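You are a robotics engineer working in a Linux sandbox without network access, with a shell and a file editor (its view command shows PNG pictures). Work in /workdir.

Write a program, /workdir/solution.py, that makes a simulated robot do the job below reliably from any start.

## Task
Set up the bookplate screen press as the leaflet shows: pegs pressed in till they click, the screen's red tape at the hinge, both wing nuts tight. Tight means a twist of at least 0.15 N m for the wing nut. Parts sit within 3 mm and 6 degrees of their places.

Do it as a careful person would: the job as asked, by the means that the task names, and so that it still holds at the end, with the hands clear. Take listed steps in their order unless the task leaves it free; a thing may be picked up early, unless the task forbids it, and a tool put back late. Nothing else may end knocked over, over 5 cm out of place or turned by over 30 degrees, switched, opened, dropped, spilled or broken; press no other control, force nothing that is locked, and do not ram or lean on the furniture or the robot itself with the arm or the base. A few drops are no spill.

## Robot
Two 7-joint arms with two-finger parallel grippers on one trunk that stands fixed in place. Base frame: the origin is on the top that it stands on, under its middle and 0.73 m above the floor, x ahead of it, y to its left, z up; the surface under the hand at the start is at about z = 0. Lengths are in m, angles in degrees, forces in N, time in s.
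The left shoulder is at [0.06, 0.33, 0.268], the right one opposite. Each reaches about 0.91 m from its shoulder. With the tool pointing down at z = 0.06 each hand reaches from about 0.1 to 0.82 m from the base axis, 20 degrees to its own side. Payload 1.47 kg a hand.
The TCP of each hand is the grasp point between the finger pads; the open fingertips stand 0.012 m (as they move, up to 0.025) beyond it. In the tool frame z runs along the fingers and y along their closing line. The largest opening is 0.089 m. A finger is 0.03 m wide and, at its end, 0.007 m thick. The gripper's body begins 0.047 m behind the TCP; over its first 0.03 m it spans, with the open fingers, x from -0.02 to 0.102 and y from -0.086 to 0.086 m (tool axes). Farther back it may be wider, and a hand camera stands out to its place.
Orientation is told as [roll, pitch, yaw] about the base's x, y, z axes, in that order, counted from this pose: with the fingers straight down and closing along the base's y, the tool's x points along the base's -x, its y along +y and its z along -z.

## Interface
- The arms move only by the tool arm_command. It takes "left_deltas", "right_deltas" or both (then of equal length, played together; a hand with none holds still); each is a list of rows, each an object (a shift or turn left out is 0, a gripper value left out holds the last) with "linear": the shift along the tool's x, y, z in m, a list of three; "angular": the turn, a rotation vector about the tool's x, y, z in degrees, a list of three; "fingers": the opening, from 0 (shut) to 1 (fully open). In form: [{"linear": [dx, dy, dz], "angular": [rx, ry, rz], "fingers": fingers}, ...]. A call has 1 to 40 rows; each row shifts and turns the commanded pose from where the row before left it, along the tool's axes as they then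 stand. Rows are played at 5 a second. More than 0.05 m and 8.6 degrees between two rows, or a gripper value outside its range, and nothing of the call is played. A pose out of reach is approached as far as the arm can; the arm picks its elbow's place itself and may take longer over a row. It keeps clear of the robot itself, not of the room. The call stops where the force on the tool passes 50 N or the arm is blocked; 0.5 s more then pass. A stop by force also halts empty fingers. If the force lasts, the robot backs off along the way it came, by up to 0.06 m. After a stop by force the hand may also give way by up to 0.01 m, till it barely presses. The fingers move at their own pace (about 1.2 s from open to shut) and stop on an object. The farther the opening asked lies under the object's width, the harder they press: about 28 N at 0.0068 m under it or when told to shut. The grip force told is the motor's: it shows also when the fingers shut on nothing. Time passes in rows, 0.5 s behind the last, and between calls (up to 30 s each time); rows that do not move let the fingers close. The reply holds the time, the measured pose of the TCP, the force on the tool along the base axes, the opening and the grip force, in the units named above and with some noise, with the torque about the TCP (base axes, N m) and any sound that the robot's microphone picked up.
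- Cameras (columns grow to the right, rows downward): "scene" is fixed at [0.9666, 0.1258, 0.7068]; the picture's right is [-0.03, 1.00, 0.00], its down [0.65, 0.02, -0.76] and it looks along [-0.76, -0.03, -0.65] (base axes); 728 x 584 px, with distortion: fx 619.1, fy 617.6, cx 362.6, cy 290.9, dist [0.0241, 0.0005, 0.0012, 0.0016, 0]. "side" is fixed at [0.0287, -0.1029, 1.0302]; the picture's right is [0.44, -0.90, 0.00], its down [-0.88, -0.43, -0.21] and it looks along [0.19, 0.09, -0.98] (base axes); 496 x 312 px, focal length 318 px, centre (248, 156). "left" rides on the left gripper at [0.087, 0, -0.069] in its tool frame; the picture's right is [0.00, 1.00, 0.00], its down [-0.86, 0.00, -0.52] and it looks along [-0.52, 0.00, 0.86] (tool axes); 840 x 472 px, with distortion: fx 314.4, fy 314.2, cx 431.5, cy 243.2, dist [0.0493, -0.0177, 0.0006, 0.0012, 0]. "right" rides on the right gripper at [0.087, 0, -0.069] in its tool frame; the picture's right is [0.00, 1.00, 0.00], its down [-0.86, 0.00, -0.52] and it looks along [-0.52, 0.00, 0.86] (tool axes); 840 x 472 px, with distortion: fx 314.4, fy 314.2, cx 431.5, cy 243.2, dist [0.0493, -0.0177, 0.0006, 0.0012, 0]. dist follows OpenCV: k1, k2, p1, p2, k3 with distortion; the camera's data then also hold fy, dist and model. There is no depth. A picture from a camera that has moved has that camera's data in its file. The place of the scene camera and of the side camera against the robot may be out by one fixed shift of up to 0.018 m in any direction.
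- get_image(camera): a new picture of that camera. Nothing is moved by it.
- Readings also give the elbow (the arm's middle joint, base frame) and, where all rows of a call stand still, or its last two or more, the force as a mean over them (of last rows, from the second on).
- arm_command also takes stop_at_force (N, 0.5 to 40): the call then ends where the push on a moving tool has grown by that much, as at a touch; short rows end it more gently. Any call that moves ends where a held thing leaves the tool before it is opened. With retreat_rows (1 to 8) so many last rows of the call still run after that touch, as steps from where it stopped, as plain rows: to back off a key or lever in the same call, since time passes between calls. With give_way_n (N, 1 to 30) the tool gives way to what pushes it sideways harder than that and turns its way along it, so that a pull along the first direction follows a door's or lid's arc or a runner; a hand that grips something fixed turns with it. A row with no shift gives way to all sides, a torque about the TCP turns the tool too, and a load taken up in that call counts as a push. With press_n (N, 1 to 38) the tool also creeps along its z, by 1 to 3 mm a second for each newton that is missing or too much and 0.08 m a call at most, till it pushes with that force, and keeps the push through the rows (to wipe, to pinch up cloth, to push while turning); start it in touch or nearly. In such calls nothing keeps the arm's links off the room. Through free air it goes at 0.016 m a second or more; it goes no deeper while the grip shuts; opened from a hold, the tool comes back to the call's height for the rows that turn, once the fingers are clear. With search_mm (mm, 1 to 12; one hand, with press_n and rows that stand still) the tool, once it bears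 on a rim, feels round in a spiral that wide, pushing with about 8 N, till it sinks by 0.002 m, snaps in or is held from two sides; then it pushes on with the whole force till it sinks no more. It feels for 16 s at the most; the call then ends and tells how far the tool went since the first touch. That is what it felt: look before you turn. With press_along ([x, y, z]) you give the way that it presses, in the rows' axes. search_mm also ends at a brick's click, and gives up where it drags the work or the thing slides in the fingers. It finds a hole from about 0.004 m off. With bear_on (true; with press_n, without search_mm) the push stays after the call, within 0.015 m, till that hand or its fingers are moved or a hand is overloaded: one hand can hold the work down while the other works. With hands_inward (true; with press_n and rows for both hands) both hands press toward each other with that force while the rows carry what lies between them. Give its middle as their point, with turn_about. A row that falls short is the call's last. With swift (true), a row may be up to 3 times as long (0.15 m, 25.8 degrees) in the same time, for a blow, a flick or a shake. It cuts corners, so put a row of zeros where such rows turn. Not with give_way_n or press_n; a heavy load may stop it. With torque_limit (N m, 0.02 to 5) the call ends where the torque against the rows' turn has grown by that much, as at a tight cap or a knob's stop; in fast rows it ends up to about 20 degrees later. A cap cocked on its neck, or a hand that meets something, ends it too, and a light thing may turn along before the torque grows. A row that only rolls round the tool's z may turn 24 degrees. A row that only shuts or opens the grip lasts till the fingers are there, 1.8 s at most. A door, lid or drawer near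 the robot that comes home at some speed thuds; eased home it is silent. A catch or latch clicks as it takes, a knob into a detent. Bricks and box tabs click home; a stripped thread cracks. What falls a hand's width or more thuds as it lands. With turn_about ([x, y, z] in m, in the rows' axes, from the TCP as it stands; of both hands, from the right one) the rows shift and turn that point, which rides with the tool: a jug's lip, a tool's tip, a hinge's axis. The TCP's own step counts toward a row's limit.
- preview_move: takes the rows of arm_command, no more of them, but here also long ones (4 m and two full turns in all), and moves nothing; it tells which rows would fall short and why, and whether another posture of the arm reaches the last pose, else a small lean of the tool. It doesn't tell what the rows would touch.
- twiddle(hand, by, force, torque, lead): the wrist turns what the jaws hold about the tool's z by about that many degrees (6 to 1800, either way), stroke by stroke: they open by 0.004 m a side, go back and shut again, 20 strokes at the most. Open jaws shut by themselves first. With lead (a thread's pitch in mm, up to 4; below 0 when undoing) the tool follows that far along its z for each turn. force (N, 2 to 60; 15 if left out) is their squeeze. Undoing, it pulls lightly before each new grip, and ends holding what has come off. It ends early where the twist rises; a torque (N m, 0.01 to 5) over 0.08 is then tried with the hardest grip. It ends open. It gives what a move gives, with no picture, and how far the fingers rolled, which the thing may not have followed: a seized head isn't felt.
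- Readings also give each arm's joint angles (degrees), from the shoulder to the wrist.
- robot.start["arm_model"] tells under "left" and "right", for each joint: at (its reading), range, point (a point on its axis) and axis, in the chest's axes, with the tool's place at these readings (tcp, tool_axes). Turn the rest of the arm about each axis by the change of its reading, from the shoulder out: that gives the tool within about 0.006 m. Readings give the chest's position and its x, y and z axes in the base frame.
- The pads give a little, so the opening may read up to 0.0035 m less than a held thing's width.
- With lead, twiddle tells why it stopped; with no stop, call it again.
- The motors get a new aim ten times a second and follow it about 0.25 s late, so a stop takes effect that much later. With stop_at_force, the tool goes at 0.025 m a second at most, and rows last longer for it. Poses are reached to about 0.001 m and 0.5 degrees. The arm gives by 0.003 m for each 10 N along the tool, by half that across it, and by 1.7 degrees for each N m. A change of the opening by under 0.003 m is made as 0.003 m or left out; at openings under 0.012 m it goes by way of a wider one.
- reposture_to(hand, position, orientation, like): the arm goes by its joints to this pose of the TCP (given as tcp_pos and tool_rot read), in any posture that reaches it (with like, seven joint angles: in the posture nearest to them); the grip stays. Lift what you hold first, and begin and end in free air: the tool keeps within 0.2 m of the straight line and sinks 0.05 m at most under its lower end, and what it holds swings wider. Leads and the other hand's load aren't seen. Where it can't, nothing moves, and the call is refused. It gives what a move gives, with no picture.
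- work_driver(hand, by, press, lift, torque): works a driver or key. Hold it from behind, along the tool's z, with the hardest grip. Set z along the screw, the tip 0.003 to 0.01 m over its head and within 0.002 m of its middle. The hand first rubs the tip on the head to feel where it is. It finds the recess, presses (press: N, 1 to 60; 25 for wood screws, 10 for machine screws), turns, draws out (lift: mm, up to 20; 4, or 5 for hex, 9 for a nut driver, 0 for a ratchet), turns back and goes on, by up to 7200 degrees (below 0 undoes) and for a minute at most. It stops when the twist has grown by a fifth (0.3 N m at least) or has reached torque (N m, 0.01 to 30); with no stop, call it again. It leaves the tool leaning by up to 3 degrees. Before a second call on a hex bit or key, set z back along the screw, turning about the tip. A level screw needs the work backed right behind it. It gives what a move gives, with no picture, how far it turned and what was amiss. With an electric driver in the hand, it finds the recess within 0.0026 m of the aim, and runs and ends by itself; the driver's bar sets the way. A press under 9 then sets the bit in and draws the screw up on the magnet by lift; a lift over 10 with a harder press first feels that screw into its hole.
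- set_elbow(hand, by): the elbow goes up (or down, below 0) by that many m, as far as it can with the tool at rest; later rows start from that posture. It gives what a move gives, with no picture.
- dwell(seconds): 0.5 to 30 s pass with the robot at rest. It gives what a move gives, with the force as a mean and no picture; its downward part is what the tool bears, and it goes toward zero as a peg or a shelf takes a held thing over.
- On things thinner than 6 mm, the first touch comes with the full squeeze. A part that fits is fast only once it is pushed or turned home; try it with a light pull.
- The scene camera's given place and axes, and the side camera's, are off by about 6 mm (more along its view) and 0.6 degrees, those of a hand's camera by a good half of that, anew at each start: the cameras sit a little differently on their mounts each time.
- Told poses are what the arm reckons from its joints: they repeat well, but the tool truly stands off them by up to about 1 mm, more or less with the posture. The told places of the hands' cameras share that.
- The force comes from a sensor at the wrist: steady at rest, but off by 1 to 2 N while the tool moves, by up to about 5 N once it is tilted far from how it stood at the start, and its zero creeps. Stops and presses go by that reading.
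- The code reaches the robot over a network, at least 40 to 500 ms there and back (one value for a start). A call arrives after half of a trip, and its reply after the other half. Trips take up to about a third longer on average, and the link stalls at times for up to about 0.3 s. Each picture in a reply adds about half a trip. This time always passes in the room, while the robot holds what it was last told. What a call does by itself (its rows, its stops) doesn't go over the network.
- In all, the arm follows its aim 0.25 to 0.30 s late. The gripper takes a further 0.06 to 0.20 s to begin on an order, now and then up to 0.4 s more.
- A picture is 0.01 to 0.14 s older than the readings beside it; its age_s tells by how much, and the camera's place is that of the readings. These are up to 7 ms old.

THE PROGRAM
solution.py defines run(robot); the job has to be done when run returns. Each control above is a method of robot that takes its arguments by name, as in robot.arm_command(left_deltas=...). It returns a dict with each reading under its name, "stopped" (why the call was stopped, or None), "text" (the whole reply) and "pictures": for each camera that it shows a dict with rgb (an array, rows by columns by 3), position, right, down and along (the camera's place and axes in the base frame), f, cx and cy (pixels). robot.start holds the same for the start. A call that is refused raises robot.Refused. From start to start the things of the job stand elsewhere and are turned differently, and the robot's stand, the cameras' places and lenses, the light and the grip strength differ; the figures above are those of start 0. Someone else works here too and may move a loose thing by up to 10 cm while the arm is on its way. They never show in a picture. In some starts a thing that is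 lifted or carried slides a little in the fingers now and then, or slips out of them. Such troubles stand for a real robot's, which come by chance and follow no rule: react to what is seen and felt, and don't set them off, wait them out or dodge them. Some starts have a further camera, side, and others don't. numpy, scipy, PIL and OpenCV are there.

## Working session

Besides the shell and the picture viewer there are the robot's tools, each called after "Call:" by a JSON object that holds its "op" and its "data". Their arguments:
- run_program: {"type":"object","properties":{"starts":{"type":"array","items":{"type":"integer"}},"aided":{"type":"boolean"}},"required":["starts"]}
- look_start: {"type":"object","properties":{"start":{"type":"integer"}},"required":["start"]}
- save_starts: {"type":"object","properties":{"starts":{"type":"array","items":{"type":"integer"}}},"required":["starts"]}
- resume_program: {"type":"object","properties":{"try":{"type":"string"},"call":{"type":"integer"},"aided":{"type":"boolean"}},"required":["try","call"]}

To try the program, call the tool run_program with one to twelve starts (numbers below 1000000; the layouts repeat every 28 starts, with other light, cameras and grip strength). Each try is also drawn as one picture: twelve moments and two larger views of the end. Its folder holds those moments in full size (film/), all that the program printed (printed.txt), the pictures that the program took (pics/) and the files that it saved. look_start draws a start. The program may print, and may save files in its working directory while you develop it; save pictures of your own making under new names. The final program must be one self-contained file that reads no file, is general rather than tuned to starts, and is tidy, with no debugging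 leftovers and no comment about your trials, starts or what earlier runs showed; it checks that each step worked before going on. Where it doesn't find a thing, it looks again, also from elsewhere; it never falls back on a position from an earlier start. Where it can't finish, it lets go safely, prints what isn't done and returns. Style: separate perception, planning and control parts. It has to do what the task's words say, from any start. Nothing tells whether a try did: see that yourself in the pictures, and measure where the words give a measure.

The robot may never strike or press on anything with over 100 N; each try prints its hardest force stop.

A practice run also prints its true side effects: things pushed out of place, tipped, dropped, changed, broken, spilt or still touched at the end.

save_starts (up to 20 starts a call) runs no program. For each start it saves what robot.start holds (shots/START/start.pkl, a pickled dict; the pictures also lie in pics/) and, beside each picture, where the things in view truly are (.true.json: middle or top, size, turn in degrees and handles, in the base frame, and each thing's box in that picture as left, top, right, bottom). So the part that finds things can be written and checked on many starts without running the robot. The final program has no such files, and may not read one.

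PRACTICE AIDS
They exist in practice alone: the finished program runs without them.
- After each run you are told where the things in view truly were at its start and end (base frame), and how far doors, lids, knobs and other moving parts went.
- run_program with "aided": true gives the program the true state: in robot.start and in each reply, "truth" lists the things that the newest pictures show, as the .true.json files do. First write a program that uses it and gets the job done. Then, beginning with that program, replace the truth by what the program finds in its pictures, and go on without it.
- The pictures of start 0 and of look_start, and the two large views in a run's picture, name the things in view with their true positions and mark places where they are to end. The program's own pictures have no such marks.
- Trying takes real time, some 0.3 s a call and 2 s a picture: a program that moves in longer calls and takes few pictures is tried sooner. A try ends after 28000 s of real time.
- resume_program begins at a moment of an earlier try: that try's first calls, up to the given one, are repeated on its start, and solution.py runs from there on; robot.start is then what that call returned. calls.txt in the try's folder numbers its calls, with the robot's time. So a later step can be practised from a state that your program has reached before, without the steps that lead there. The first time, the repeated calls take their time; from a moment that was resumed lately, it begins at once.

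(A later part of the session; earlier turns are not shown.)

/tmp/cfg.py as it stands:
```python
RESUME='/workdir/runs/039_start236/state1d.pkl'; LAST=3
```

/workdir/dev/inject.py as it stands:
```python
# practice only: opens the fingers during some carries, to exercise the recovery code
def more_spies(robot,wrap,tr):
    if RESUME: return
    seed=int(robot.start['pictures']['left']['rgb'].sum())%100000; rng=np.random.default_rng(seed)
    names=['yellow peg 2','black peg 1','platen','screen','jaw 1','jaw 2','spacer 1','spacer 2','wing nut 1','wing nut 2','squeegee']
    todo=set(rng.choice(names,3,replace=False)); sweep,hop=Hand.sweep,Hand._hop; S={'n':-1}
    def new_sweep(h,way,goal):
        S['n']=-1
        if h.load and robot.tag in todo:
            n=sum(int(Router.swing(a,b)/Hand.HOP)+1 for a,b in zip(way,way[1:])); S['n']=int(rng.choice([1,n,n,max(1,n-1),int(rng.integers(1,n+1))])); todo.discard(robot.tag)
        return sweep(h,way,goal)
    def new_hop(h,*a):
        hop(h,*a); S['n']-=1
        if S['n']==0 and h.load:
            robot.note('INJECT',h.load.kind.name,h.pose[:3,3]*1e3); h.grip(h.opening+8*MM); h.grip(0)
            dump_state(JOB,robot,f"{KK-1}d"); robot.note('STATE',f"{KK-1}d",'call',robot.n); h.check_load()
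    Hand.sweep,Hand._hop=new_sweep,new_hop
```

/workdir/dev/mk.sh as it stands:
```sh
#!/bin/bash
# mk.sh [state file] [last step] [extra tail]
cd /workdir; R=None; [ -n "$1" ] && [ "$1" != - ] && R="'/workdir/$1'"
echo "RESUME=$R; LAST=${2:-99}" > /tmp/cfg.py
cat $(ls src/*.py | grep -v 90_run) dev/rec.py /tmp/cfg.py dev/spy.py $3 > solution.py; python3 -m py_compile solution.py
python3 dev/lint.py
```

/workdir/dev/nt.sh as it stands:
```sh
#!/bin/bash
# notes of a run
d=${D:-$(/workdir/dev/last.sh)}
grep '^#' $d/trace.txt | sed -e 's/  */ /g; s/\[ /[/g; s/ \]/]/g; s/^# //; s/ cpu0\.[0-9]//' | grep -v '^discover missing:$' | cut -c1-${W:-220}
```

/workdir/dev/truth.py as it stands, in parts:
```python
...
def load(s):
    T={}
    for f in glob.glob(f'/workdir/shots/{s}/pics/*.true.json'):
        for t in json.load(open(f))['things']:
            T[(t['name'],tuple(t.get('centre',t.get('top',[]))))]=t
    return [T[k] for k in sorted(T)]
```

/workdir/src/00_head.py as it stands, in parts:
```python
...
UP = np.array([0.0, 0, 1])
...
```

```bash
cd /workdir && dev/mk.sh - 99 dev/inject.py >/dev/null; cp -r src old/src_ctx10b; df -h /workdir | tail -1
```

```text
/dev/vda        252G  8.4G   73G  11% /
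```

Call:
{"op": "run_program", "data": {"starts": [236,238,248,249,250,251,252,253,254,255,256,257], "aided": true}}

```text
start 236: the program ran to its end; ended at 1782 s after 1121 calls; force stops 0; side effects: none; picture: runs/042_start236/film.png
truly, at the start (base frame, m): teal platen middle [0.34, 0.504, 0.006], turned -114.0 degrees; bookplate screen middle [0.406, 0.259, 0.01], turned -92.0 degrees; red clamp jaw middle [0.16, 0.016, 0.005], turned -71.0 degrees; white spacer middle [0.207, -0.328, 0.005], turned -108.0 degrees; red clamp jaw middle [0.198, 0.148, 0.005], turned -163.0 degrees; white spacer middle [0.47, -0.124, 0.005], turned 8.0 degrees; small squeegee middle [0.523, -0.251, 0.026], turned 84.0 degrees; yellow register peg middle [0.335, -0.139, 0.016], turned -94.0 degrees; yellow register peg middle [0.331, -0.183, 0.016], turned -94.0 degrees; yellow register peg middle [0.328, -0.227, 0.016], turned -94.0 degrees; black rest peg middle [0.166, -0.169, 0.008], turned 87.0 degrees; black rest peg middle [0.12, -0.096, 0.008], turned -99.0 degrees; wing nut middle [0.518, -0.111, 0.01], turned -66.0 degrees; wing nut middle [0.498, -0.198, 0.007], turned 142.0 degrees; hinge bar middle [0.427, 0.03, 0.034], turned to -0.0 degrees (shut 0.0, open 70.0); screen press board middle [0.356, 0.02, 0.02], turned -90.0 degrees
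truly, at the end (base frame, m): teal platen middle [0.335, 0.03, 0.026], turned 90.0 degrees; bookplate screen middle [0.335, 0.03, 0.044], turned -90.0 degrees; red clamp jaw middle [0.42, -0.025, 0.048], turned -91.0 degrees; white spacer middle [0.425, -0.025, 0.067], turned 127.0 degrees; red clamp jaw middle [0.419, 0.086, 0.048], turned -93.0 degrees; white spacer middle [0.425, 0.085, 0.067], turned -129.0 degrees; small squeegee middle [0.324, -0.08, 0.046], turned 90.0 degrees; wing nut middle [0.425, 0.085, 0.081], turned -124.0 degrees; wing nut middle [0.425, -0.025, 0.081], turned 26.0 degrees; jaw rest middle [0.257, 0.25, 0.013], turned -90.0 degrees; peg rack middle [0.322, -0.206, 0.011], turned -94.0 degrees
truly, parts that move: hinge bar turns from 0 (shut) to 70 (open) degrees: -0 at the start, -0 to 0.3 on the way, 0.2 at the end
The yellow peg slipped out of the fingers over its place.
yellow peg 2: the yellow peg is not in its place
spacer 2: the spacer slipped out of the fingers
spacer 2: the right hand did not reach its goal
clearing the right hand: the right hand did not reach its goal
clearing the right hand: the right hand did not reach its goal
clearing the right hand: the right hand did not reach its goal
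wing nut 2: the wing nut slipped out of the fingers
real 1948s cpu 88s

start 238: the program ran to its end; ended at 1661 s after 1156 calls; force stops 0; side effects: none; picture: runs/042_start238/film.png
truly, at the start (base frame, m): teal platen middle [0.359, 0.576, 0.006], turned -45.0 degrees; bookplate screen middle [0.395, 0.398, 0.01], turned -97.0 degrees; red clamp jaw middle [0.196, 0.495, 0.005], turned 85.0 degrees; white spacer middle [0.529, -0.162, 0.005], turned -17.0 degrees; red clamp jaw middle [0.157, 0.285, 0.005], turned 155.0 degrees; white spacer middle [0.411, -0.184, 0.005], turned -147.0 degrees; small squeegee middle [0.263, -0.191, 0.026], turned -81.0 degrees; yellow register peg middle [0.295, 0.013, 0.016], turned -92.0 degrees; yellow register peg middle [0.293, -0.031, 0.016], turned -92.0 degrees; yellow register peg middle [0.292, -0.075, 0.016], turned -92.0 degrees; black rest peg middle [0.159, 0.041, 0.008], turned 20.0 degrees; black rest peg middle [0.246, -0.051, 0.016], turned -92.0 degrees; wing nut middle [0.443, 0.017, 0.007], turned 3.0 degrees; wing nut middle [0.451, -0.093, 0.007], turned -161.0 degrees; hinge bar middle [0.427, 0.18, 0.034], turned to -0.0 degrees (shut 0.0, open 70.0); peg rack middle [0.284, -0.055, 0.011], turned -92.0 degrees
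truly, at the end (base frame, m): teal platen middle [0.335, 0.18, 0.026], turned -90.0 degrees; bookplate screen middle [0.335, 0.18, 0.045], turned -90.0 degrees; red clamp jaw middle [0.42, 0.235, 0.048], turned -94.0 degrees; white spacer middle [0.426, 0.234, 0.067], turned -109.0 degrees; red clamp jaw middle [0.419, 0.124, 0.048], turned -92.0 degrees; white spacer middle [0.424, 0.124, 0.067], turned 83.0 degrees; small squeegee middle [0.323, 0.069, 0.046], turned -91.0 degrees; black rest peg middle [0.269, 0.112, 0.022], turned 104.0 degrees; black rest peg middle [0.27, 0.248, 0.023], turned -92.0 degrees; wing nut middle [0.425, 0.124, 0.081], turned -134.0 degrees; wing nut middle [0.425, 0.234, 0.081], turned -103.0 degrees; jaw rest middle [0.257, 0.4, 0.013], turned -90.0 degrees
truly, parts that move: hinge bar turns from 0 (shut) to 70 (open) degrees: -0 at the start, -0 to 0.4 on the way, 0.4 at the end
The black peg slipped out of the fingers over its place.
The platen slipped out of the fingers over its place.
platen: the platen is not in its place
spacer 2: the spacer slipped out of the fingers
real 2055s cpu 86s

start 248: the program ran to its end; ended at 1424 s after 1061 calls; force stops 0; side effects: none; picture: runs/042_start248/film.png
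truly, at the start (base frame, m): teal platen middle [0.177, 0.251, 0.006], turned -80.0 degrees; bookplate screen middle [0.493, 0.139, 0.01], turned 70.0 degrees; red clamp jaw middle [0.164, 0.027, 0.005], turned 41.0 degrees; white spacer middle [0.172, -0.145, 0.005], turned 33.0 degrees; red clamp jaw middle [0.167, 0.143, 0.005], turned -179.0 degrees; white spacer middle [0.172, -0.265, 0.005], turned 97.0 degrees; small squeegee middle [0.4, -0.411, 0.026], turned -177.0 degrees; yellow register peg middle [0.322, -0.346, 0.016], turned -91.0 degrees; yellow register peg middle [0.321, -0.39, 0.016], turned -91.0 degrees; yellow register peg middle [0.32, -0.434, 0.016], turned -91.0 degrees; black rest peg middle [0.215, -0.371, 0.008], turned -94.0 degrees; black rest peg middle [0.274, -0.411, 0.016], turned -91.0 degrees; wing nut middle [0.485, -0.334, 0.007], turned -16.0 degrees; wing nut middle [0.475, -0.459, 0.01], turned -67.0 degrees; hinge bar middle [0.427, -0.17, 0.034], turned to -0.0 degrees (shut 0.0, open 70.0); leaflet middle [0.616, -0.206, 0.133], turned -89.0 degrees
truly, at the end (base frame, m): teal platen middle [0.334, -0.17, 0.026], turned -90.0 degrees; bookplate screen middle [0.334, -0.169, 0.045], turned -90.0 degrees; red clamp jaw middle [0.419, -0.113, 0.049], turned -93.0 degrees; white spacer middle [0.425, -0.114, 0.067], turned -32.0 degrees; red clamp jaw middle [0.42, -0.224, 0.048], turned -92.0 degrees; white spacer middle [0.424, -0.224, 0.067], turned -65.0 degrees; small squeegee middle [0.326, -0.28, 0.046], turned -90.0 degrees; black rest peg middle [0.27, -0.238, 0.023], turned 161.0 degrees; wing nut middle [0.425, -0.225, 0.081], turned -39.0 degrees; wing nut middle [0.425, -0.115, 0.081], turned -32.0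 degrees; peg rack middle [0.312, -0.414, 0.011], turned -91.0 degrees; screen press board middle [0.356, -0.18, 0.02], turned -90.0 degrees
truly, parts that move: hinge bar turns from 0 (shut) to 70 (open) degrees: -0 at the start, -0 to 0.5 on the way, 0.4 at the end
yellow peg 2: the yellow peg slipped out of the fingers
yellow peg 2: the yellow peg cannot be seated as it is held
platen: the platen slipped out of the fingers
spacer 1: the spacer slipped out of the fingers
real 1662s cpu 85s

start 249: the program ran to its end; ended at 2068 s after 1282 calls; force stops 0; side effects: none; picture: runs/042_start249/film.png
truly, at the start (base frame, m): teal platen middle [0.17, 0.504, 0.006], turned 143.0 degrees; bookplate screen middle [0.395, 0.366, 0.01], turned 4.0 degrees; red clamp jaw middle [0.11, 0.155, 0.005], turned 49.0 degrees; white spacer middle [0.464, -0.242, 0.005], turned -42.0 degrees; red clamp jaw middle [0.173, 0.064, 0.005], turned 26.0 degrees; white spacer middle [0.635, -0.13, 0.005], turned -115.0 degrees; small squeegee middle [0.137, -0.162, 0.026], turned -133.0 degrees; yellow register peg middle [0.305, -0.059, 0.016], turned -90.0 degrees; yellow register peg middle [0.407, -0.031, 0.007], turned 143.0 degrees; yellow register peg middle [0.305, -0.147, 0.016], turned -90.0 degrees; black rest peg middle [0.169, -0.024, 0.008], turned -15.0 degrees; black rest peg middle [0.203, -0.129, 0.008], turned -81.0 degrees; wing nut middle [0.458, -0.029, 0.007], turned -101.0 degrees; wing nut middle [0.452, -0.091, 0.007], turned 5.0 degrees; hinge bar middle [0.427, 0.13, 0.034], turned to -0.0 degrees (shut 0.0, open 70.0); leaflet middle [0.629, 0.13, 0.133], turned -90.0 degrees
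truly, at the end (base frame, m): teal platen middle [0.335, 0.13, 0.026], turned -90.0 degrees; bookplate screen middle [0.335, 0.131, 0.045], turned -90.0 degrees; red clamp jaw middle [0.419, 0.186, 0.048], turned -92.0 degrees; white spacer middle [0.425, 0.185, 0.067], turned -34.0 degrees; red clamp jaw middle [0.419, 0.076, 0.048], turned -94.0 degrees; white spacer middle [0.424, 0.075, 0.067], turned -129.0 degrees; small squeegee middle [0.325, 0.02, 0.046], turned 90.0 degrees; black rest peg middle [0.27, 0.062, 0.022], turned 44.0 degrees; wing nut middle [0.425, 0.185, 0.081], turned -105.0 degrees; wing nut middle [0.425, 0.075, 0.081], turned -148.0 degrees; jaw rest middle [0.257, 0.35, 0.013], turned -90.0 degrees
truly, parts that move: hinge bar turns from 0 (shut) to 70 (open) degrees: -0 at the start, -0 to 0.3 on the way, 0.2 at the end
The jaw slipped out of the fingers over its place.
spacer 1: the spacer slipped out of the fingers
spacer 2: no hand can bring the spacer from where it lies to its place
spacer 2: no hand can bring the spacer from where it lies to its place
wing nut 2: the wing nut slipped out of the fingers
real 2333s cpu 147s

start 250: the program ran to its end; ended at 1437 s after 1089 calls; force stops 0; side effects: none; picture: runs/042_start250/film.png
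truly, at the start (base frame, m): teal platen middle [0.372, 0.57, 0.006], turned 128.0 degrees; bookplate screen middle [0.409, 0.343, 0.01], turned -92.0 degrees; red clamp jaw middle [0.146, 0.236, 0.005], turned -63.0 degrees; white spacer middle [0.149, -0.129, 0.005], turned 50.0 degrees; red clamp jaw middle [0.146, 0.122, 0.005], turned -179.0 degrees; white spacer middle [0.502, -0.213, 0.005], turned 20.0 degrees; small squeegee middle [0.424, -0.125, 0.026], turned -86.0 degrees; yellow register peg middle [0.31, -0.034, 0.016], turned -91.0 degrees; yellow register peg middle [0.309, -0.078, 0.016], turned -91.0 degrees; yellow register peg middle [0.429, -0.244, 0.007], turned -11.0 degrees; black rest peg middle [0.264, -0.055, 0.016], turned -91.0 degrees; black rest peg middle [0.263, -0.099, 0.016], turned -91.0 degrees; wing nut middle [0.444, -0.041, 0.007], turned 71.0 degrees; wing nut middle [0.59, -0.161, 0.007], turned -9.0 degrees; peg rack middle [0.301, -0.102, 0.011], turned -91.0 degrees; hinge bar middle [0.427, 0.13, 0.034], turned to -0.0 degrees (shut 0.0, open 70.0)
truly, at the end (base frame, m): teal platen middle [0.334, 0.129, 0.026], turned -90.0 degrees; bookplate screen middle [0.332, 0.131, 0.045], turned -91.0 degrees; red clamp jaw middle [0.419, 0.075, 0.048], turned -92.0 degrees; white spacer middle [0.424, 0.184, 0.067], turned -179.0 degrees; red clamp jaw middle [0.419, 0.185, 0.048], turned -92.0 degrees; white spacer middle [0.425, 0.074, 0.067], turned 144.0 degrees; small squeegee middle [0.325, 0.019, 0.046], turned -90.0 degrees; wing nut middle [0.425, 0.185, 0.081], turned -115.0 degrees; wing nut middle [0.425, 0.075, 0.081], turned -2.0 degrees; jaw rest middle [0.257, 0.35, 0.013], turned -90.0 degrees
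truly, parts that move: hinge bar turns from 0 (shut) to 70 (open) degrees: -0 at the start, -0 to 0.5 on the way, 0.3 at the end
The screen slipped out of the fingers over its place.
spacer 1: the spacer slipped out of the fingers
spacer 2: no hand can bring the spacer from where it lies to its place
The squeegee slipped out of the fingers over its place.
real 1648s cpu 93s

start 251: the program ran to its end; ended at 5440 s after 1958 calls; force stops 0; side effects: sp jaw0 on the floor; picture: runs/042_start251/film.png
truly, at the start (base frame, m): teal platen middle [0.363, 0.572, 0.006], turned 148.0 degrees; bookplate screen middle [0.338, 0.39, 0.01], turned -89.0 degrees; red clamp jaw middle [-0.002, 0.418, 0.005], turned -82.0 degrees; white spacer middle [0.146, 0.113, 0.005], turned -79.0 degrees; red clamp jaw middle [0.123, 0.23, 0.005], turned -39.0 degrees; white spacer middle [0.478, -0.133, 0.005], turned 107.0 degrees; small squeegee middle [0.48, -0.226, 0.026], turned -88.0 degrees; yellow register peg middle [0.302, -0.003, 0.016], turned -97.0 degrees; yellow register peg middle [0.297, -0.047, 0.016], turned -97.0 degrees; yellow register peg middle [0.292, -0.091, 0.016], turned -97.0 degrees; black rest peg middle [0.058, 0.083, 0.008], turned 118.0 degrees; black rest peg middle [0.081, -0.041, 0.008], turned -56.0 degrees; wing nut middle [0.406, 0.02, 0.01], turned -108.0 degrees; wing nut middle [0.396, -0.079, 0.007], turned -24.0 degrees; leaflet middle [0.564, 0.109, 0.133], turned -88.0 degrees; peg rack middle [0.287, -0.07, 0.011], turned -97.0 degrees
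truly, at the end (base frame, m): bookplate screen middle [0.284, 0.18, 0.045], turned -90.0 degrees; white spacer middle [0.146, 0.113, 0.005], turned -79.0 degrees; red clamp jaw middle [0.37, 0.235, 0.048], turned -90.0 degrees; white spacer middle [0.478, -0.133, 0.005], turned 107.0 degrees; small squeegee middle [0.48, -0.226, 0.026], turned -88.0 degrees; black rest peg middle [0.22, 0.248, 0.023], turned -118.0 degrees; wing nut middle [0.406, 0.02, 0.01], turned -108.0 degrees; wing nut middle [0.396, -0.079, 0.007], turned -24.0 degrees; jaw rest middle [0.207, 0.4, 0.013], turned -90.0 degrees; screen press board middle [0.306, 0.17, 0.02], turned -90.0 degrees; hinge bar middle [0.377, 0.18, 0.034], turned to -0.0 degrees (shut 0.0, open 70.0)
truly, parts that move: hinge bar turns from 0 (shut) to 70 (open) degrees: -0 at the start, -0 to -0 on the way, -0 at the end
black peg 2: the left hand did not reach its goal
The platen slipped out of the fingers over its place.
platen: the platen is not in its place
jaw 1: the jaw slipped out of the fingers
jaw 1: the left hand did not reach its goal
jaw 2: no jaw was found
jaw 2: no hand can bring the jaw from where it lies to its place
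jaw 2: no hand can bring the jaw from where it lies to its place
jaw 2: no hand can bring the jaw from where it lies to its place
jaw 2: no hand can bring the jaw from where it lies to its place
jaw 2: no hand can bring the jaw from where it lies to its place
jaw 2: no hand can bring the jaw from where it lies to its place
jaw 2: no hand can bring the jaw from where it lies to its place
jaw 2: no hand can bring the jaw from where it lies to its place
jaw 2: no hand can bring the jaw from where it lies to its place
jaw 2: no hand can bring the jaw from where it lies to its place
jaw 2: the fingers did not close on the jaw
jaw 2: no hand can bring the jaw from where it lies to its place
jaw 2: no hand can bring the jaw from where it lies to its place
jaw 2: no hand can bring the jaw from where it lies to its place
jaw 2: no hand can bring the jaw from where it lies to its place
GAVE UP jaw 2
real 5782s cpu 2282s

start 252: the program ran to its end; ended at 1415 s after 1082 calls; force stops 0; side effects: none; picture: runs/042_start252/film.png
truly, at the start (base frame, m): teal platen middle [0.218, 0.487, 0.006], turned -98.0 degrees; bookplate screen middle [0.411, 0.359, 0.01], turned -90.0 degrees; red clamp jaw middle [0.102, 0.18, 0.005], turned -146.0 degrees; white spacer middle [0.499, -0.184, 0.005], turned -28.0 degrees; red clamp jaw middle [0.19, 0.162, 0.005], turned -69.0 degrees; white spacer middle [0.194, 0.081, 0.005], turned 175.0 degrees; small squeegee middle [0.384, -0.07, 0.026], turned -94.0 degrees; yellow register peg middle [0.302, -0.05, 0.016], turned -95.0 degrees; yellow register peg middle [0.298, -0.093, 0.016], turned -95.0 degrees; yellow register peg middle [0.172, -0.217, 0.007], turned -94.0 degrees; black rest peg middle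 [0.254, -0.067, 0.016], turned -95.0 degrees; black rest peg middle [0.136, -0.044, 0.008], turned 10.0 degrees; wing nut middle [0.483, -0.033, 0.01], turned -74.0 degrees; wing nut middle [0.405, -0.156, 0.007], turned -163.0 degrees; hinge bar middle [0.427, 0.13, 0.034], turned to -0.0 degrees (shut 0.0, open 70.0); screen press board middle [0.356, 0.12, 0.02], turned -90.0 degrees
truly, at the end (base frame, m): teal platen middle [0.335, 0.13, 0.026], turned -90.0 degrees; bookplate screen middle [0.333, 0.13, 0.045], turned -90.0 degrees; red clamp jaw middle [0.419, 0.075, 0.049], turned -92.0 degrees; white spacer middle [0.424, 0.184, 0.067], turned 74.0 degrees; red clamp jaw middle [0.419, 0.184, 0.049], turned -90.0 degrees; white spacer middle [0.425, 0.074, 0.067], turned 55.0 degrees; small squeegee middle [0.325, 0.019, 0.046], turned -90.0 degrees; black rest peg middle [0.269, 0.062, 0.022], turned 104.0 degrees; wing nut middle [0.425, 0.185, 0.081], turned 38.0 degrees; wing nut middle [0.425, 0.075, 0.082], turned 48.0 degrees; jaw rest middle [0.256, 0.349, 0.013], turned -89.0 degrees
truly, parts that move: hinge bar turns from 0 (shut) to 70 (open) degrees: -0 at the start, -0 to 0.4 on the way, 0.3 at the end
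platen: the platen slipped out of the fingers
The screen slipped out of the fingers over its place.
jaw 1: the right hand did not reach its goal
The spacer slipped out of the fingers over its place.
spacer 2: the spacer is not in its place
real 1560s cpu 86s

start 253: the program ran to its end; ended at 1580 s after 1051 calls; force stops 0; side effects: none; picture: runs/042_start253/film.png
truly, at the start (base frame, m): teal platen middle [0.153, 0.223, 0.006], turned 94.0 degrees; bookplate screen middle [0.422, 0.391, 0.01], turned 7.0 degrees; red clamp jaw middle [0.128, 0.414, 0.005], turned -113.0 degrees; white spacer middle [0.206, -0.181, 0.005], turned 143.0 degrees; red clamp jaw middle [0.126, 0.026, 0.005], turned 31.0 degrees; white spacer middle [0.231, -0.076, 0.005], turned 1.0 degrees; small squeegee middle [0.448, -0.324, 0.026], turned 97.0 degrees; yellow register peg middle [0.345, -0.085, 0.016], turned -89.0 degrees; yellow register peg middle [0.128, -0.116, 0.007], turned -27.0 degrees; yellow register peg middle [0.346, -0.173, 0.016], turned -89.0 degrees; black rest peg middle [0.182, 0.014, 0.008], turned 13.0 degrees; black rest peg middle [0.077, -0.062, 0.008], turned -28.0 degrees; wing nut middle [0.446, -0.142, 0.007], turned -128.0 degrees; wing nut middle [0.527, -0.17, 0.007], turned 68.0 degrees; leaflet middle [0.629, 0.08, 0.133], turned -90.0 degrees; peg rack middle [0.338, -0.153, 0.011], turned -89.0 degrees
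truly, at the end (base frame, m): teal platen middle [0.335, 0.079, 0.026], turned 90.0 degrees; bookplate screen middle [0.334, 0.08, 0.045], turned -89.0 degrees; red clamp jaw middle [0.42, 0.025, 0.048], turned -93.0 degrees; white spacer middle [0.425, 0.025, 0.067], turned 146.0 degrees; red clamp jaw middle [0.419, 0.134, 0.048], turned -91.0 degrees; white spacer middle [0.425, 0.135, 0.067], turned 6.0 degrees; small squeegee middle [0.325, -0.03, 0.046], turned 90.0 degrees; wing nut middle [0.425, 0.135, 0.081], turned 7.0 degrees; wing nut middle [0.425, 0.025, 0.081], turned -34.0 degrees; jaw rest middle [0.257, 0.3, 0.013], turned -90.0 degrees
truly, parts that move: hinge bar turns from 0 (shut) to 70 (open) degrees: -0 at the start, -0 to 0.3 on the way, 0.3 at the end
The screen slipped out of the fingers over its place.
jaw 1: the jaw slipped out of the fingers
spacer 1: the spacer slipped out of the fingers
real 1773s cpu 83s

start 254: the program ran to its end; ended at 1443 s after 1104 calls; force stops 0; side effects: none; picture: runs/042_start254/film.png
truly, at the start (base frame, m): teal platen middle [0.307, 0.589, 0.006], turned 16.0 degrees; bookplate screen middle [0.415, 0.41, 0.01], turned -88.0 degrees; red clamp jaw middle [0.181, 0.604, 0.005], turned 167.0 degrees; white spacer middle [0.446, -0.175, 0.005], turned -97.0 degrees; red clamp jaw middle [0.168, 0.339, 0.005], turned -102.0 degrees; white spacer middle [0.197, 0.262, 0.005], turned 112.0 degrees; small squeegee middle [0.589, -0.116, 0.026], turned -35.0 degrees; yellow register peg middle [0.396, -0.01, 0.007], turned -163.0 degrees; yellow register peg middle [0.309, -0.041, 0.016], turned -91.0 degrees; yellow register peg middle [0.308, -0.085, 0.016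], turned -91.0 degrees; black rest peg middle [0.263, -0.018, 0.016], turned -91.0 degrees; black rest peg middle [0.109, -0.026, 0.008], turned 164.0 degrees; wing nut middle [0.464, 0.002, 0.007], turned -164.0 degrees; wing nut middle [0.408, -0.101, 0.007], turned 38.0 degrees; hinge bar middle [0.427, 0.18, 0.034], turned to -0.0 degrees (shut 0.0, open 70.0); screen press board middle [0.356, 0.17, 0.02], turned -90.0 degrees
truly, at the end (base frame, m): teal platen middle [0.335, 0.18, 0.026], turned -90.0 degrees; bookplate screen middle [0.335, 0.18, 0.045], turned -90.0 degrees; red clamp jaw middle [0.42, 0.236, 0.048], turned -94.0 degrees; white spacer middle [0.425, 0.235, 0.067], turned 44.0 degrees; red clamp jaw middle [0.419, 0.125, 0.048], turned -93.0 degrees; white spacer middle [0.424, 0.125, 0.067], turned -126.0 degrees; small squeegee middle [0.325, 0.07, 0.046], turned -90.0 degrees; wing nut middle [0.425, 0.125, 0.081], turned -109.0 degrees; wing nut middle [0.425, 0.235, 0.081], turned -143.0 degrees; jaw rest middle [0.257, 0.4, 0.013], turned -90.0 degrees
truly, parts that move: hinge bar turns from 0 (shut) to 70 (open) degrees: -0 at the start, -0 to 0.3 on the way, 0.3 at the end
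black peg 1: the black peg slipped out of the fingers
The platen slipped out of the fingers over its place.
spacer 1: the spacer slipped out of the fingers
real 1822s cpu 86s

start 255: the program ran to its end; ended at 1958 s after 1452 calls; force stops 0; side effects: none; picture: runs/042_start255/film.png
truly, at the start (base frame, m): teal platen middle [0.223, 0.561, 0.006], turned -179.0 degrees; bookplate screen middle [0.376, 0.47, 0.01], turned -81.0 degrees; red clamp jaw middle [0.1, 0.154, 0.005], turned 88.0 degrees; white spacer middle [0.429, -0.045, 0.005], turned -2.0 degrees; red clamp jaw middle [0.202, 0.34, 0.02], turned 67.0 degrees; white spacer middle [0.336, -0.186, 0.005], turned -144.0 degrees; small squeegee middle [0.165, -0.145, 0.026], turned -16.0 degrees; yellow register peg middle [0.279, 0.0, 0.016], turned -93.0 degrees; yellow register peg middle [0.277, -0.044, 0.016], turned -93.0 degrees; yellow register peg middle [0.274, -0.087, 0.016], turned -93.0 degrees; black rest peg middle [0.06, 0.068, 0.008], turned 33.0 degrees; black rest peg middle [0.177, -0.037, 0.008], turned -75.0 degrees; wing nut middle [0.385, 0.008, 0.007], turned -13.0 degrees; wing nut middle [0.417, -0.116, 0.007], turned 112.0 degrees; hinge bar middle [0.377, 0.18, 0.034], turned to -0.0 degrees (shut 0.0, open 70.0); peg rack middle [0.267, -0.067, 0.011], turned -93.0 degrees
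truly, at the end (base frame, m): teal platen middle [0.285, 0.18, 0.026], turned -90.0 degrees; bookplate screen middle [0.282, 0.18, 0.044], turned -90.0 degrees; red clamp jaw middle [0.37, 0.235, 0.048], turned -91.0 degrees; white spacer middle [0.375, 0.235, 0.067], turned 173.0 degrees; red clamp jaw middle [0.37, 0.125, 0.048], turned -91.0 degrees; white spacer middle [0.374, 0.124, 0.067], turned 74.0 degrees; small squeegee middle [0.274, 0.07, 0.046], turned -90.0 degrees; yellow register peg middle [0.322, 0.205, 0.022], turned -96.0 degrees; yellow register peg middle [0.285, 0.234, 0.022], turned 10.0 degrees; yellow register peg middle [0.322, 0.155, 0.022], turned 84.0 degrees; black rest peg middle [0.22, 0.112, 0.022], turned -169.0 degrees; black rest peg middle [0.22, 0.248, 0.022], turned -89.0 degrees; wing nut middle [0.375, 0.125, 0.081], turned 41.0 degrees; wing nut middle [0.375, 0.235, 0.081], turned 70.0 degrees; jaw rest middle [0.227, 0.384, 0.013], turned -98.0 degrees; screen press board middle [0.306, 0.17, 0.02], turned -90.0 degrees
truly, parts that move: hinge bar turns from 0 (shut) to 70 (open) degrees: -0 at the start, -0 to 0.2 on the way, 0.2 at the end
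The platen slipped out of the fingers over its place.
The screen slipped out of the fingers over its place.
screen: the screen is not in its place
spacer 2: the spacer slipped out of the fingers
spacer 2: no spacer could be picked up
real 2137s cpu 112s

start 256: the program ran to its end; ended at 1652 s after 1214 calls; force stops 0; side effects: none; picture: runs/042_start256/film.png
truly, at the start (base frame, m): teal platen middle [0.175, 0.209, 0.006], turned 88.0 degrees; bookplate screen middle [0.402, 0.042, 0.01], turned 173.0 degrees; red clamp jaw middle [0.282, 0.245, 0.005], turned -153.0 degrees; white spacer middle [0.399, -0.506, 0.005], turned 164.0 degrees; red clamp jaw middle [0.128, -0.188, 0.005], turned 101.0 degrees; white spacer middle [0.192, -0.403, 0.005], turned -11.0 degrees; small squeegee middle [0.19, -0.493, 0.008], turned 142.0 degrees; yellow register peg middle [0.308, -0.342, 0.016], turned -88.0 degrees; yellow register peg middle [0.31, -0.386, 0.016], turned -88.0 degrees; yellow register peg middle [0.432, -0.463, 0.007], turned 163.0 degrees; black rest peg middle [0.263, -0.366, 0.016], turned -88.0 degrees; black rest peg middle [0.265, -0.41, 0.016], turned -88.0 degrees; wing nut middle [0.466, -0.416, 0.007], turned -146.0 degrees; wing nut middle [0.631, -0.382, 0.007], turned -13.0 degrees; leaflet middle [0.621, -0.122, 0.133], turned -89.0 degrees; hinge bar middle [0.427, -0.17, 0.034], turned to -0.0 degrees (shut 0.0, open 70.0)
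truly, at the end (base frame, m): teal platen middle [0.334, -0.17, 0.026], turned 90.0 degrees; bookplate screen middle [0.335, -0.17, 0.045], turned -90.0 degrees; red clamp jaw middle [0.419, -0.115, 0.048], turned -93.0 degrees; white spacer middle [0.425, -0.115, 0.067], turned -104.0 degrees; red clamp jaw middle [0.419, -0.224, 0.048], turned -94.0 degrees; white spacer middle [0.424, -0.225, 0.067], turned -99.0 degrees; small squeegee middle [0.323, -0.28, 0.046], turned -90.0 degrees; wing nut middle [0.425, -0.115, 0.081], turned -109.0 degrees; wing nut middle [0.424, -0.225, 0.081], turned -95.0 degrees; peg rack middle [0.303, -0.41, 0.011], turned -88.0 degrees; screen press board middle [0.355, -0.18, 0.02], turned -90.0 degrees
truly, parts that move: hinge bar turns from 0 (shut) to 70 (open) degrees: -0 at the start, -0 to 0.5 on the way, 0.4 at the end
The yellow peg slipped out of the fingers over its place.
yellow peg 2: the yellow peg is not in its place
yellow peg 2: the left hand did not reach its goal
screen: the screen slipped out of the fingers
jaw 2: the left hand did not reach its goal
clearing the left hand: the left hand did not reach its goal
wing nut 2: the wing nut slipped out of the fingers
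real 2019s cpu 161s

start 257: the program ran to its end; ended at 1435 s after 1072 calls; force stops 0; side effects: none; picture: runs/042_start257/film.png
truly, at the start (base frame, m): teal platen middle [0.196, 0.444, 0.006], turned 127.0 degrees; bookplate screen middle [0.4, 0.254, 0.01], turned -99.0 degrees; red clamp jaw middle [0.224, 0.228, 0.02], turned -134.0 degrees; white spacer middle [0.504, 0.055, 0.005], turned 8.0 degrees; red clamp jaw middle [0.191, -0.021, 0.005], turned -39.0 degrees; white spacer middle [0.501, 0.017, 0.005], turned 141.0 degrees; small squeegee middle [0.124, -0.201, 0.026], turned -52.0 degrees; yellow register peg middle [0.35, -0.179, 0.016], turned -92.0 degrees; yellow register peg middle [0.349, -0.223, 0.016], turned -92.0 degrees; yellow register peg middle [0.347, -0.267, 0.016], turned -92.0 degrees; black rest peg middle [0.225, -0.182, 0.008], turned 23.0 degrees; black rest peg middle [0.302, -0.243, 0.016], turned -92.0 degrees; wing nut middle [0.446, -0.153, 0.007], turned -114.0 degrees; wing nut middle [0.495, -0.248, 0.007], turned -90.0 degrees; peg rack middle [0.34, -0.246, 0.011], turned -92.0 degrees; hinge bar middle [0.427, 0.03, 0.034], turned to -0.0 degrees (shut 0.0, open 70.0)
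truly, at the end (base frame, m): teal platen middle [0.335, 0.029, 0.026], turned -90.0 degrees; bookplate screen middle [0.333, 0.031, 0.045], turned -91.0 degrees; red clamp jaw middle [0.42, 0.085, 0.049], turned -92.0 degrees; white spacer middle [0.425, -0.025, 0.067], turned 101.0 degrees; red clamp jaw middle [0.419, -0.025, 0.049], turned -92.0 degrees; white spacer middle [0.425, 0.085, 0.067], turned 113.0 degrees; small squeegee middle [0.323, -0.08, 0.046], turned 90.0 degrees; wing nut middle [0.425, -0.025, 0.082], turned 27.0 degrees; wing nut middle [0.425, 0.085, 0.081], turned 41.0 degrees; jaw rest middle [0.225, 0.22, 0.013], turned -95.0 degrees; peg rack middle [0.34, -0.246, 0.011], turned -92.0 degrees
truly, parts that move: hinge bar turns from 0 (shut) to 70 (open) degrees: -0 at the start, -0 to 0.5 on the way, 0.4 at the end
screen: the screen slipped out of the fingers
The spacer slipped out of the fingers over its place.
spacer 2: the spacer is not in its place
wing nut 1: the wing nut slipped out of the fingers
wing nut 2: the wing nut slipped out of the fingers
real 1640s cpu 130s
```

```bash
cd /workdir && cat > dev/t_end.py <<'E'
# true offsets of the fitted parts from their seats, at the last pictures that list them
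import sys,glob,pickle,numpy as np
np.set_printoptions(precision=1,suppress=True,linewidth=200)
d=sys.argv[1]
log=[p for f in sorted(glob.glob(d+'/log*.pkl')) for p in pickle.load(open(f,'rb'))]
print(log[-1]['truth'][:2])
E
python3 dev/t_end.py runs/042_start255 | cut -c1-900; for s in 250 255 257; do echo == $s;  D=runs/042_start$s W=130 dev/nt.sh | sed -n '/STEP 7/,/STEP 8/p' | grep -v "^route\|^discover" | tail -14; done; sed -n 120,181p src/12_parts.py
```

```text
[{'name': 'teal platen', 'centre': [0.285, 0.18, 0.026], 'size': [0.092, 0.058, 0.012], 'yaw': -90.0, 'tilt': 0, 'foot_top_z': [0.02, 0.032]}, {'name': 'bookplate screen', 'centre': [0.282, 0.18, 0.044], 'size': [0.17, 0.15, 0.02], 'yaw': -90.0, 'tilt': 0, 'foot_top_z': [0.034, 0.054]}]
== 250
STEP 7 screen
PICK screen [409.5 342.8 10.2] left cost0.1 slant0 open34
remeasure screen True [-0.5 0.1 0.6][-0.1 0.1 -0.] sc1.24>1.26 TRUE d[-0. -0.1 0.7] y-92.0 t0 cpu1.2
INJECT screen [334. 204.7 81.4]
STATE 6d call 390
PRINT The screen slipped out of the fingers over its place.
measure_board [-0.4 -0.2 -0.][0. -0. -0.1] [456.5 129.7 -0.] h-0.0 s0.0 e0.75
inspect screen True [0.7 0.3 0.][0.4 0.1 -0.4] TRUE d[2.6 -0. -1.] y-91.0 t0
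measure_board [0.5 -0.2 0.5][-0. -0. 0.1] [457. 129.6 0.5] h0.1 s0.0 e0.75
inspect screen True [-1.6 0.2 0.][-0.3 0.7 -0.9] TRUE d[0.9 -0.4 -1.] y-91.0 t0
STATE 7 call 397
STEP 8 jaw 1
== 255
measure_board [0.9 0.4 -0.2][-0. -0. -0.] [408.2 179.4 -0.2] h-0.4 s0.0 e0.71
inspect screen False [0. 0. 0.][0. 0. 0.] TRUE d[13.6 -9.8 -4.] y-94.0 t4
PRINT screen: the screen is not in its place
PICK screen [273.5 190.4 47.] right cost0.0 slant4 open34
remeasure screen True [0.2 -0.1 1.3][-0.3 0.4 -0.2] sc1.17>1.17 TRUE d[1.7 0.3 0.4] y-94.0 t4 cpu1.3
fit_load screen v1 (False,) [-0.4 0.1 0.2][0.3 0.2 -0.4] TRUE d[2. 0.1 0.7] y-90.0 t0
measure_board [-1.7 -0.4 -0.2][-0. -0. 0.] [406.5 179.1 -0.2] h-0.4 s0.0 e0.81
lower limit5.0 above1.2 off[-0. -0.4] F[0.6 0.2 5.7] click0
measure_board [0.6 0.1 0.1][-0. 0. -0.] [407.1 179.2 0.1] h-0.4 s0.0 e0.86
inspect screen True [-1.3 -0.5 0.][0.3 0.6 -0.] TRUE d[1.3 0.5 -1.] y-90.0 t0
measure_board [0.5 0.1 0.3][-0. -0. -0.] [407.5 179.3 0.3] h-0.4 s0.0 e0.76
inspect screen True [-2.1 -0.8 0.][-0.1 0.8 0.1] TRUE d[1. 0.4 -1.] y-90.0 t0
STATE 7 call 551
STEP 8 jaw 1
== 257
PICK screen [401.5 254.3 9.9] right cost0.0 slant0 open34
remeasure screen True [-1. -0.5 0.5][0.1 -0. -0.1] sc1.28>1.29 TRUE d[0.4 0. 0.4] y-99.0 t0 cpu1.1
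PRINT screen: the screen slipped out of the fingers
PICK screen [400.4 253.9 10.5] left cost0.1 slant0 open34
remeasure screen True [0.4 0.5 -0.7][0.1 0.1 0.2] sc1.24>1.29 TRUE d[0.8 0.3 -0.2] y-100.0 t0
fit_load screen v1 (False,) [0.2 -0.1 0.1][-0.2 -0. -0.] TRUE d[0.5 0.2 0.3] y-90.0 t0
measure_board [0.1 0.1 -0.3][-0. -0. 0.] [457.6 30. -0.3] h0.0 s0.0 e0.83
lower limit5.0 above1.0 off[0.4 -0.3] F[-0.4 0.2 5.6] click0
measure_board [-0.1 0.1 0.][-0. 0. 0.1] [457.5 30. 0.] h0.1 s0.0 e0.80
inspect screen True [-0.3 0.1 0.][0.1 0.6 -0.1] TRUE d[0.7 -0.1 -1.] y-90.0 t0
measure_board [-0.3 -0. 0.1][-0. -0. -0.1] [457.3 30. 0.1] h0.0 s0.0 e0.79
inspect screen True [-0.3 -0.2 0.][-0.3 0.4 0.] TRUE d[0.4 -0.3 -1.] y-90.0 t0
STATE 7 call 414
STEP 8 jaw 1
                    ("blue", box((-55, 55), (-65, 65), (0, 0.5))),
                    ("red", box((55, 72.8), (-22, 22), (19.7, 20)))),
    "blue", [at()], seats=[at(-122.6, 0, 34)], rims=(9 * MM,),
    puts=[grasp for bar in (at(0, 75, 4), at(0, -75, 4), at(-65, 0, 4) @ turn("z", 90))
          for grasp in grasps(bar, 20, LEANS, BOTH_WAYS)])
JAW = Kind(
    "jaw", Shape(2, ("red", box((-31.8, 21.8), (-11.9, 11.9), (0.2, 7.8))),
                 ("red", box((14.2, 21.8), (-11.9, 11.9), (-19.8, 0.2))), (None, spot(3.5, 7.8))),
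    "red", [at(z=12.8) @ turn("y", -23), at(z=26), at(z=12) @ ON_ITS_SIDE,
            at(z=12) @ FROM_THE_SIDE, at(z=8) @ UPSIDE_DOWN],
    spreads=(5, 5, 2, 4, 4, 8), seats=[shift(*stud) @ at(z=54) for stud in STUDS],
    rims=(30 * MM, 7 * MM), puts=grasps(at(z=2), 24, LEANS, BOTH_WAYS))
SPACER = Kind(
    "spacer", Shape(1.5, ("white", drum(8.1, (0.75, 8.25))), (None, spot(3.25, 8.25)),
                    (None, spot(3.25, 0.7))),
    "white", [at(), at(z=8) @ ON_ITS_SIDE], period=ROUND, clarity=0.62,
    seats=[shift(*stud) @ at(z=62) for stud in STUDS], rims=(22 * MM,),
    puts=grasps(at(z=1.4), 16, LEANS))
NUT = Kind(
    "wing nut", Shape(1.5, ("steel", drum(6.8, (0.2, 10.8))), ("steel", wing(1)),
                      ("steel", wing(-1)), (None, spot(3.2, 10.8))),
    "steel", [at(), at(z=19.5) @ UPSIDE_DOWN,
              *(at(z=7) @ ON_ITS_SIDE @ turn("z", roll) for roll in (0, -18, 18))],
    period=180, clarity=0.4,
    seats=[shift(*stud) @ at(z=71) for stud in STUDS], rims=(13 * MM,), play=6.7 * MM,
    puts=grasps(at(z=2), 14, LEANS) + grasps(at(z=2), 14, yaws=(-14, 14), cost=0.3),
    takes=grasps(FROM_THE_SIDE @ turn("z", 90) @ at(x=-8, z=-6.7), 36, yaws=BOTH_WAYS))
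NUT_GRIP, = grasps(at(z=3), 14)
WING_ROOM = 46 * MM
THREAD_LEAD = 1.2 * MM
SQUEEGEE = Kind(
    "squeegee", Shape(3, ("beech", np.vstack([box((-44.8, 44.8), (-8, 8), (22, 49.5)),
                                              box((-42, 42), (-5.2, 5.2), [52])])),
                      ("orange", box((-44.8, 44.8), (-2.9, 2.9), (0, 22)))),
    "orange", [at(), at(z=8) @ ON_ITS_SIDE], period=180, spreads=(5, 5, 1.5, 3, 3, 8), clarity=0.45,
    seats=[shift(*SLOT)], rims=(12 * MM,),
    puts=[grasp for x in (0, -12, 12, -25, 25)
          for grasp in grasps(at(x, 0, 36), 16, LEANS, cost=abs(x) / 60)],
    takes=[grasp for x in (-32, 32)
           for grasp in grasps(FROM_THE_SIDE @ at(x, -26, -5.5), 52, yaws=BOTH_WAYS)])
RACK = Kind("peg rack", Shape(5, ("pine", box((-90, 48), (-57, 29), (0, 14))),
                              ("pine", box((52, 90), (-54, 58), (0, 5))),
                              ("pine", box((61, 83), (-50, 54), (5, 21)))),
            "pine", [at()], clarity=0.55)
JAW_REST = Kind("jaw rest", Shape(5, ("pine", box((-62, 62), (-30, 30), (0, 6))),
                                  ("pine", box((-62, 62), (-30, -10), (6, 26)))),
                "pine", [at()], clarity=0.6)


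@dataclass(eq=False)
class Load:
    """A thing in a hand: its pose in the tool frame and the opening at which it is held.

    The rest is a pose in which it can be let go of.
    """
    kind: Kind
    pose: np.ndarray
    width: float
    rest: np.ndarray = None


STEPS = [YELLOW_PEG, BLACK_PEG, PLATEN, SCREEN, JAW, SPACER, NUT, SQUEEGEE]
```

```bash
cd /workdir && cat > dev/t_end.py <<'E'
# true offsets of the fitted parts from their seats, at the last pictures that list them
import sys,glob,pickle,numpy as np,collections
C=collections.defaultdict(collections.Counter)
for d in sys.argv[1:]:
    fs=sorted(glob.glob(d+'/log*.pkl'))
    if not fs or 'GAVE UP' in open(d+'/printed.txt').read(): continue
    log=pickle.load(open(fs[-1],'rb')) or pickle.load(open(fs[-2],'rb'))
    T={}
    for p in log[-3:]:
        G=collections.defaultdict(list)
        for t in p.get('truth') or []: G[t['name']].append(t)
        T.update({k:v for k,v in G.items() if len(v)>=len(T.get(k,[]))})
    if len(T.get('wing nut',[]))<2: print(d,'?'); continue
    o=np.mean([t['centre'] for t in T['wing nut']+(T['white spacer'] if len(T.get('white spacer',[]))==2 else [])],0)[:2]*1e3+(32,0)
    for n,s in (('bookplate screen',(-122,0)),('small squeegee',(-132,-110))):
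        if n in T:
            e=np.array(T[n][0]['centre'][:2])*1e3-o-s
            C[n+' x'][round(e[0]*2)/2]+=1; C[n+' y'][round(e[1]*2)/2]+=1; C[n+' tilt'][T[n][0]['tilt']]+=1
            if np.hypot(*e)>1.9: print(d,n,e.round(1))
    for t in T.get('red clamp jaw',[]): C['jaw yaw'][t['yaw']]+=1
for k,v in C.items(): print(k,sorted(v.items()))
E
python3 dev/t_end.py runs/033_* runs/035_* runs/038_* runs/039_* runs/042_*
```

```text
runs/033_start169 small squeegee [-2.   0.7]
runs/033_start191 bookplate screen [1. 2.]
runs/033_start191 small squeegee [-1.  2.]
runs/033_start192 bookplate screen [-0.2  2.2]
runs/033_start192 small squeegee [-2.2  1.2]
runs/035_start197 small squeegee [-1.8  1. ]
runs/038_start228 bookplate screen [-2.  0.]
runs/039_start237 bookplate screen [-1.8  1. ]
runs/039_start241 small squeegee [ 1.8 -0.8]
runs/042_start238 small squeegee [-2.  0.]
runs/042_start250 bookplate screen [-2.8  1.5]
runs/042_start255 bookplate screen [-2.8  0.2]
runs/042_start257 bookplate screen [-2.  1.]
runs/042_start257 small squeegee [-2.  0.]
bookplate screen x [(-3.0, 2), (-2.0, 4), (-1.0, 12), (-0.5, 6), (0.0, 17), (0.5, 9), (1.0, 3)]
bookplate screen y [(-1.0, 3), (-0.5, 3), (0.0, 23), (0.5, 5), (1.0, 16), (1.5, 1), (2.0, 2)]
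bookplate screen tilt [(0, 53)]
small squeegee x [(-2.0, 6), (-1.5, 1), (-1.0, 11), (-0.5, 3), (0.0, 17), (0.5, 10), (1.0, 3), (1.5, 1), (2.0, 1)]
small squeegee y [(-1.0, 5), (-0.5, 3), (0.0, 33), (0.5, 3), (1.0, 7), (1.5, 1), (2.0, 1)]
small squeegee tilt [(0, 52), (9, 1)]
jaw yaw [(-94.0, 21), (-93.0, 26), (-92.0, 28), (-91.0, 19), (-90.0, 11), (-89.0, 1)]
```

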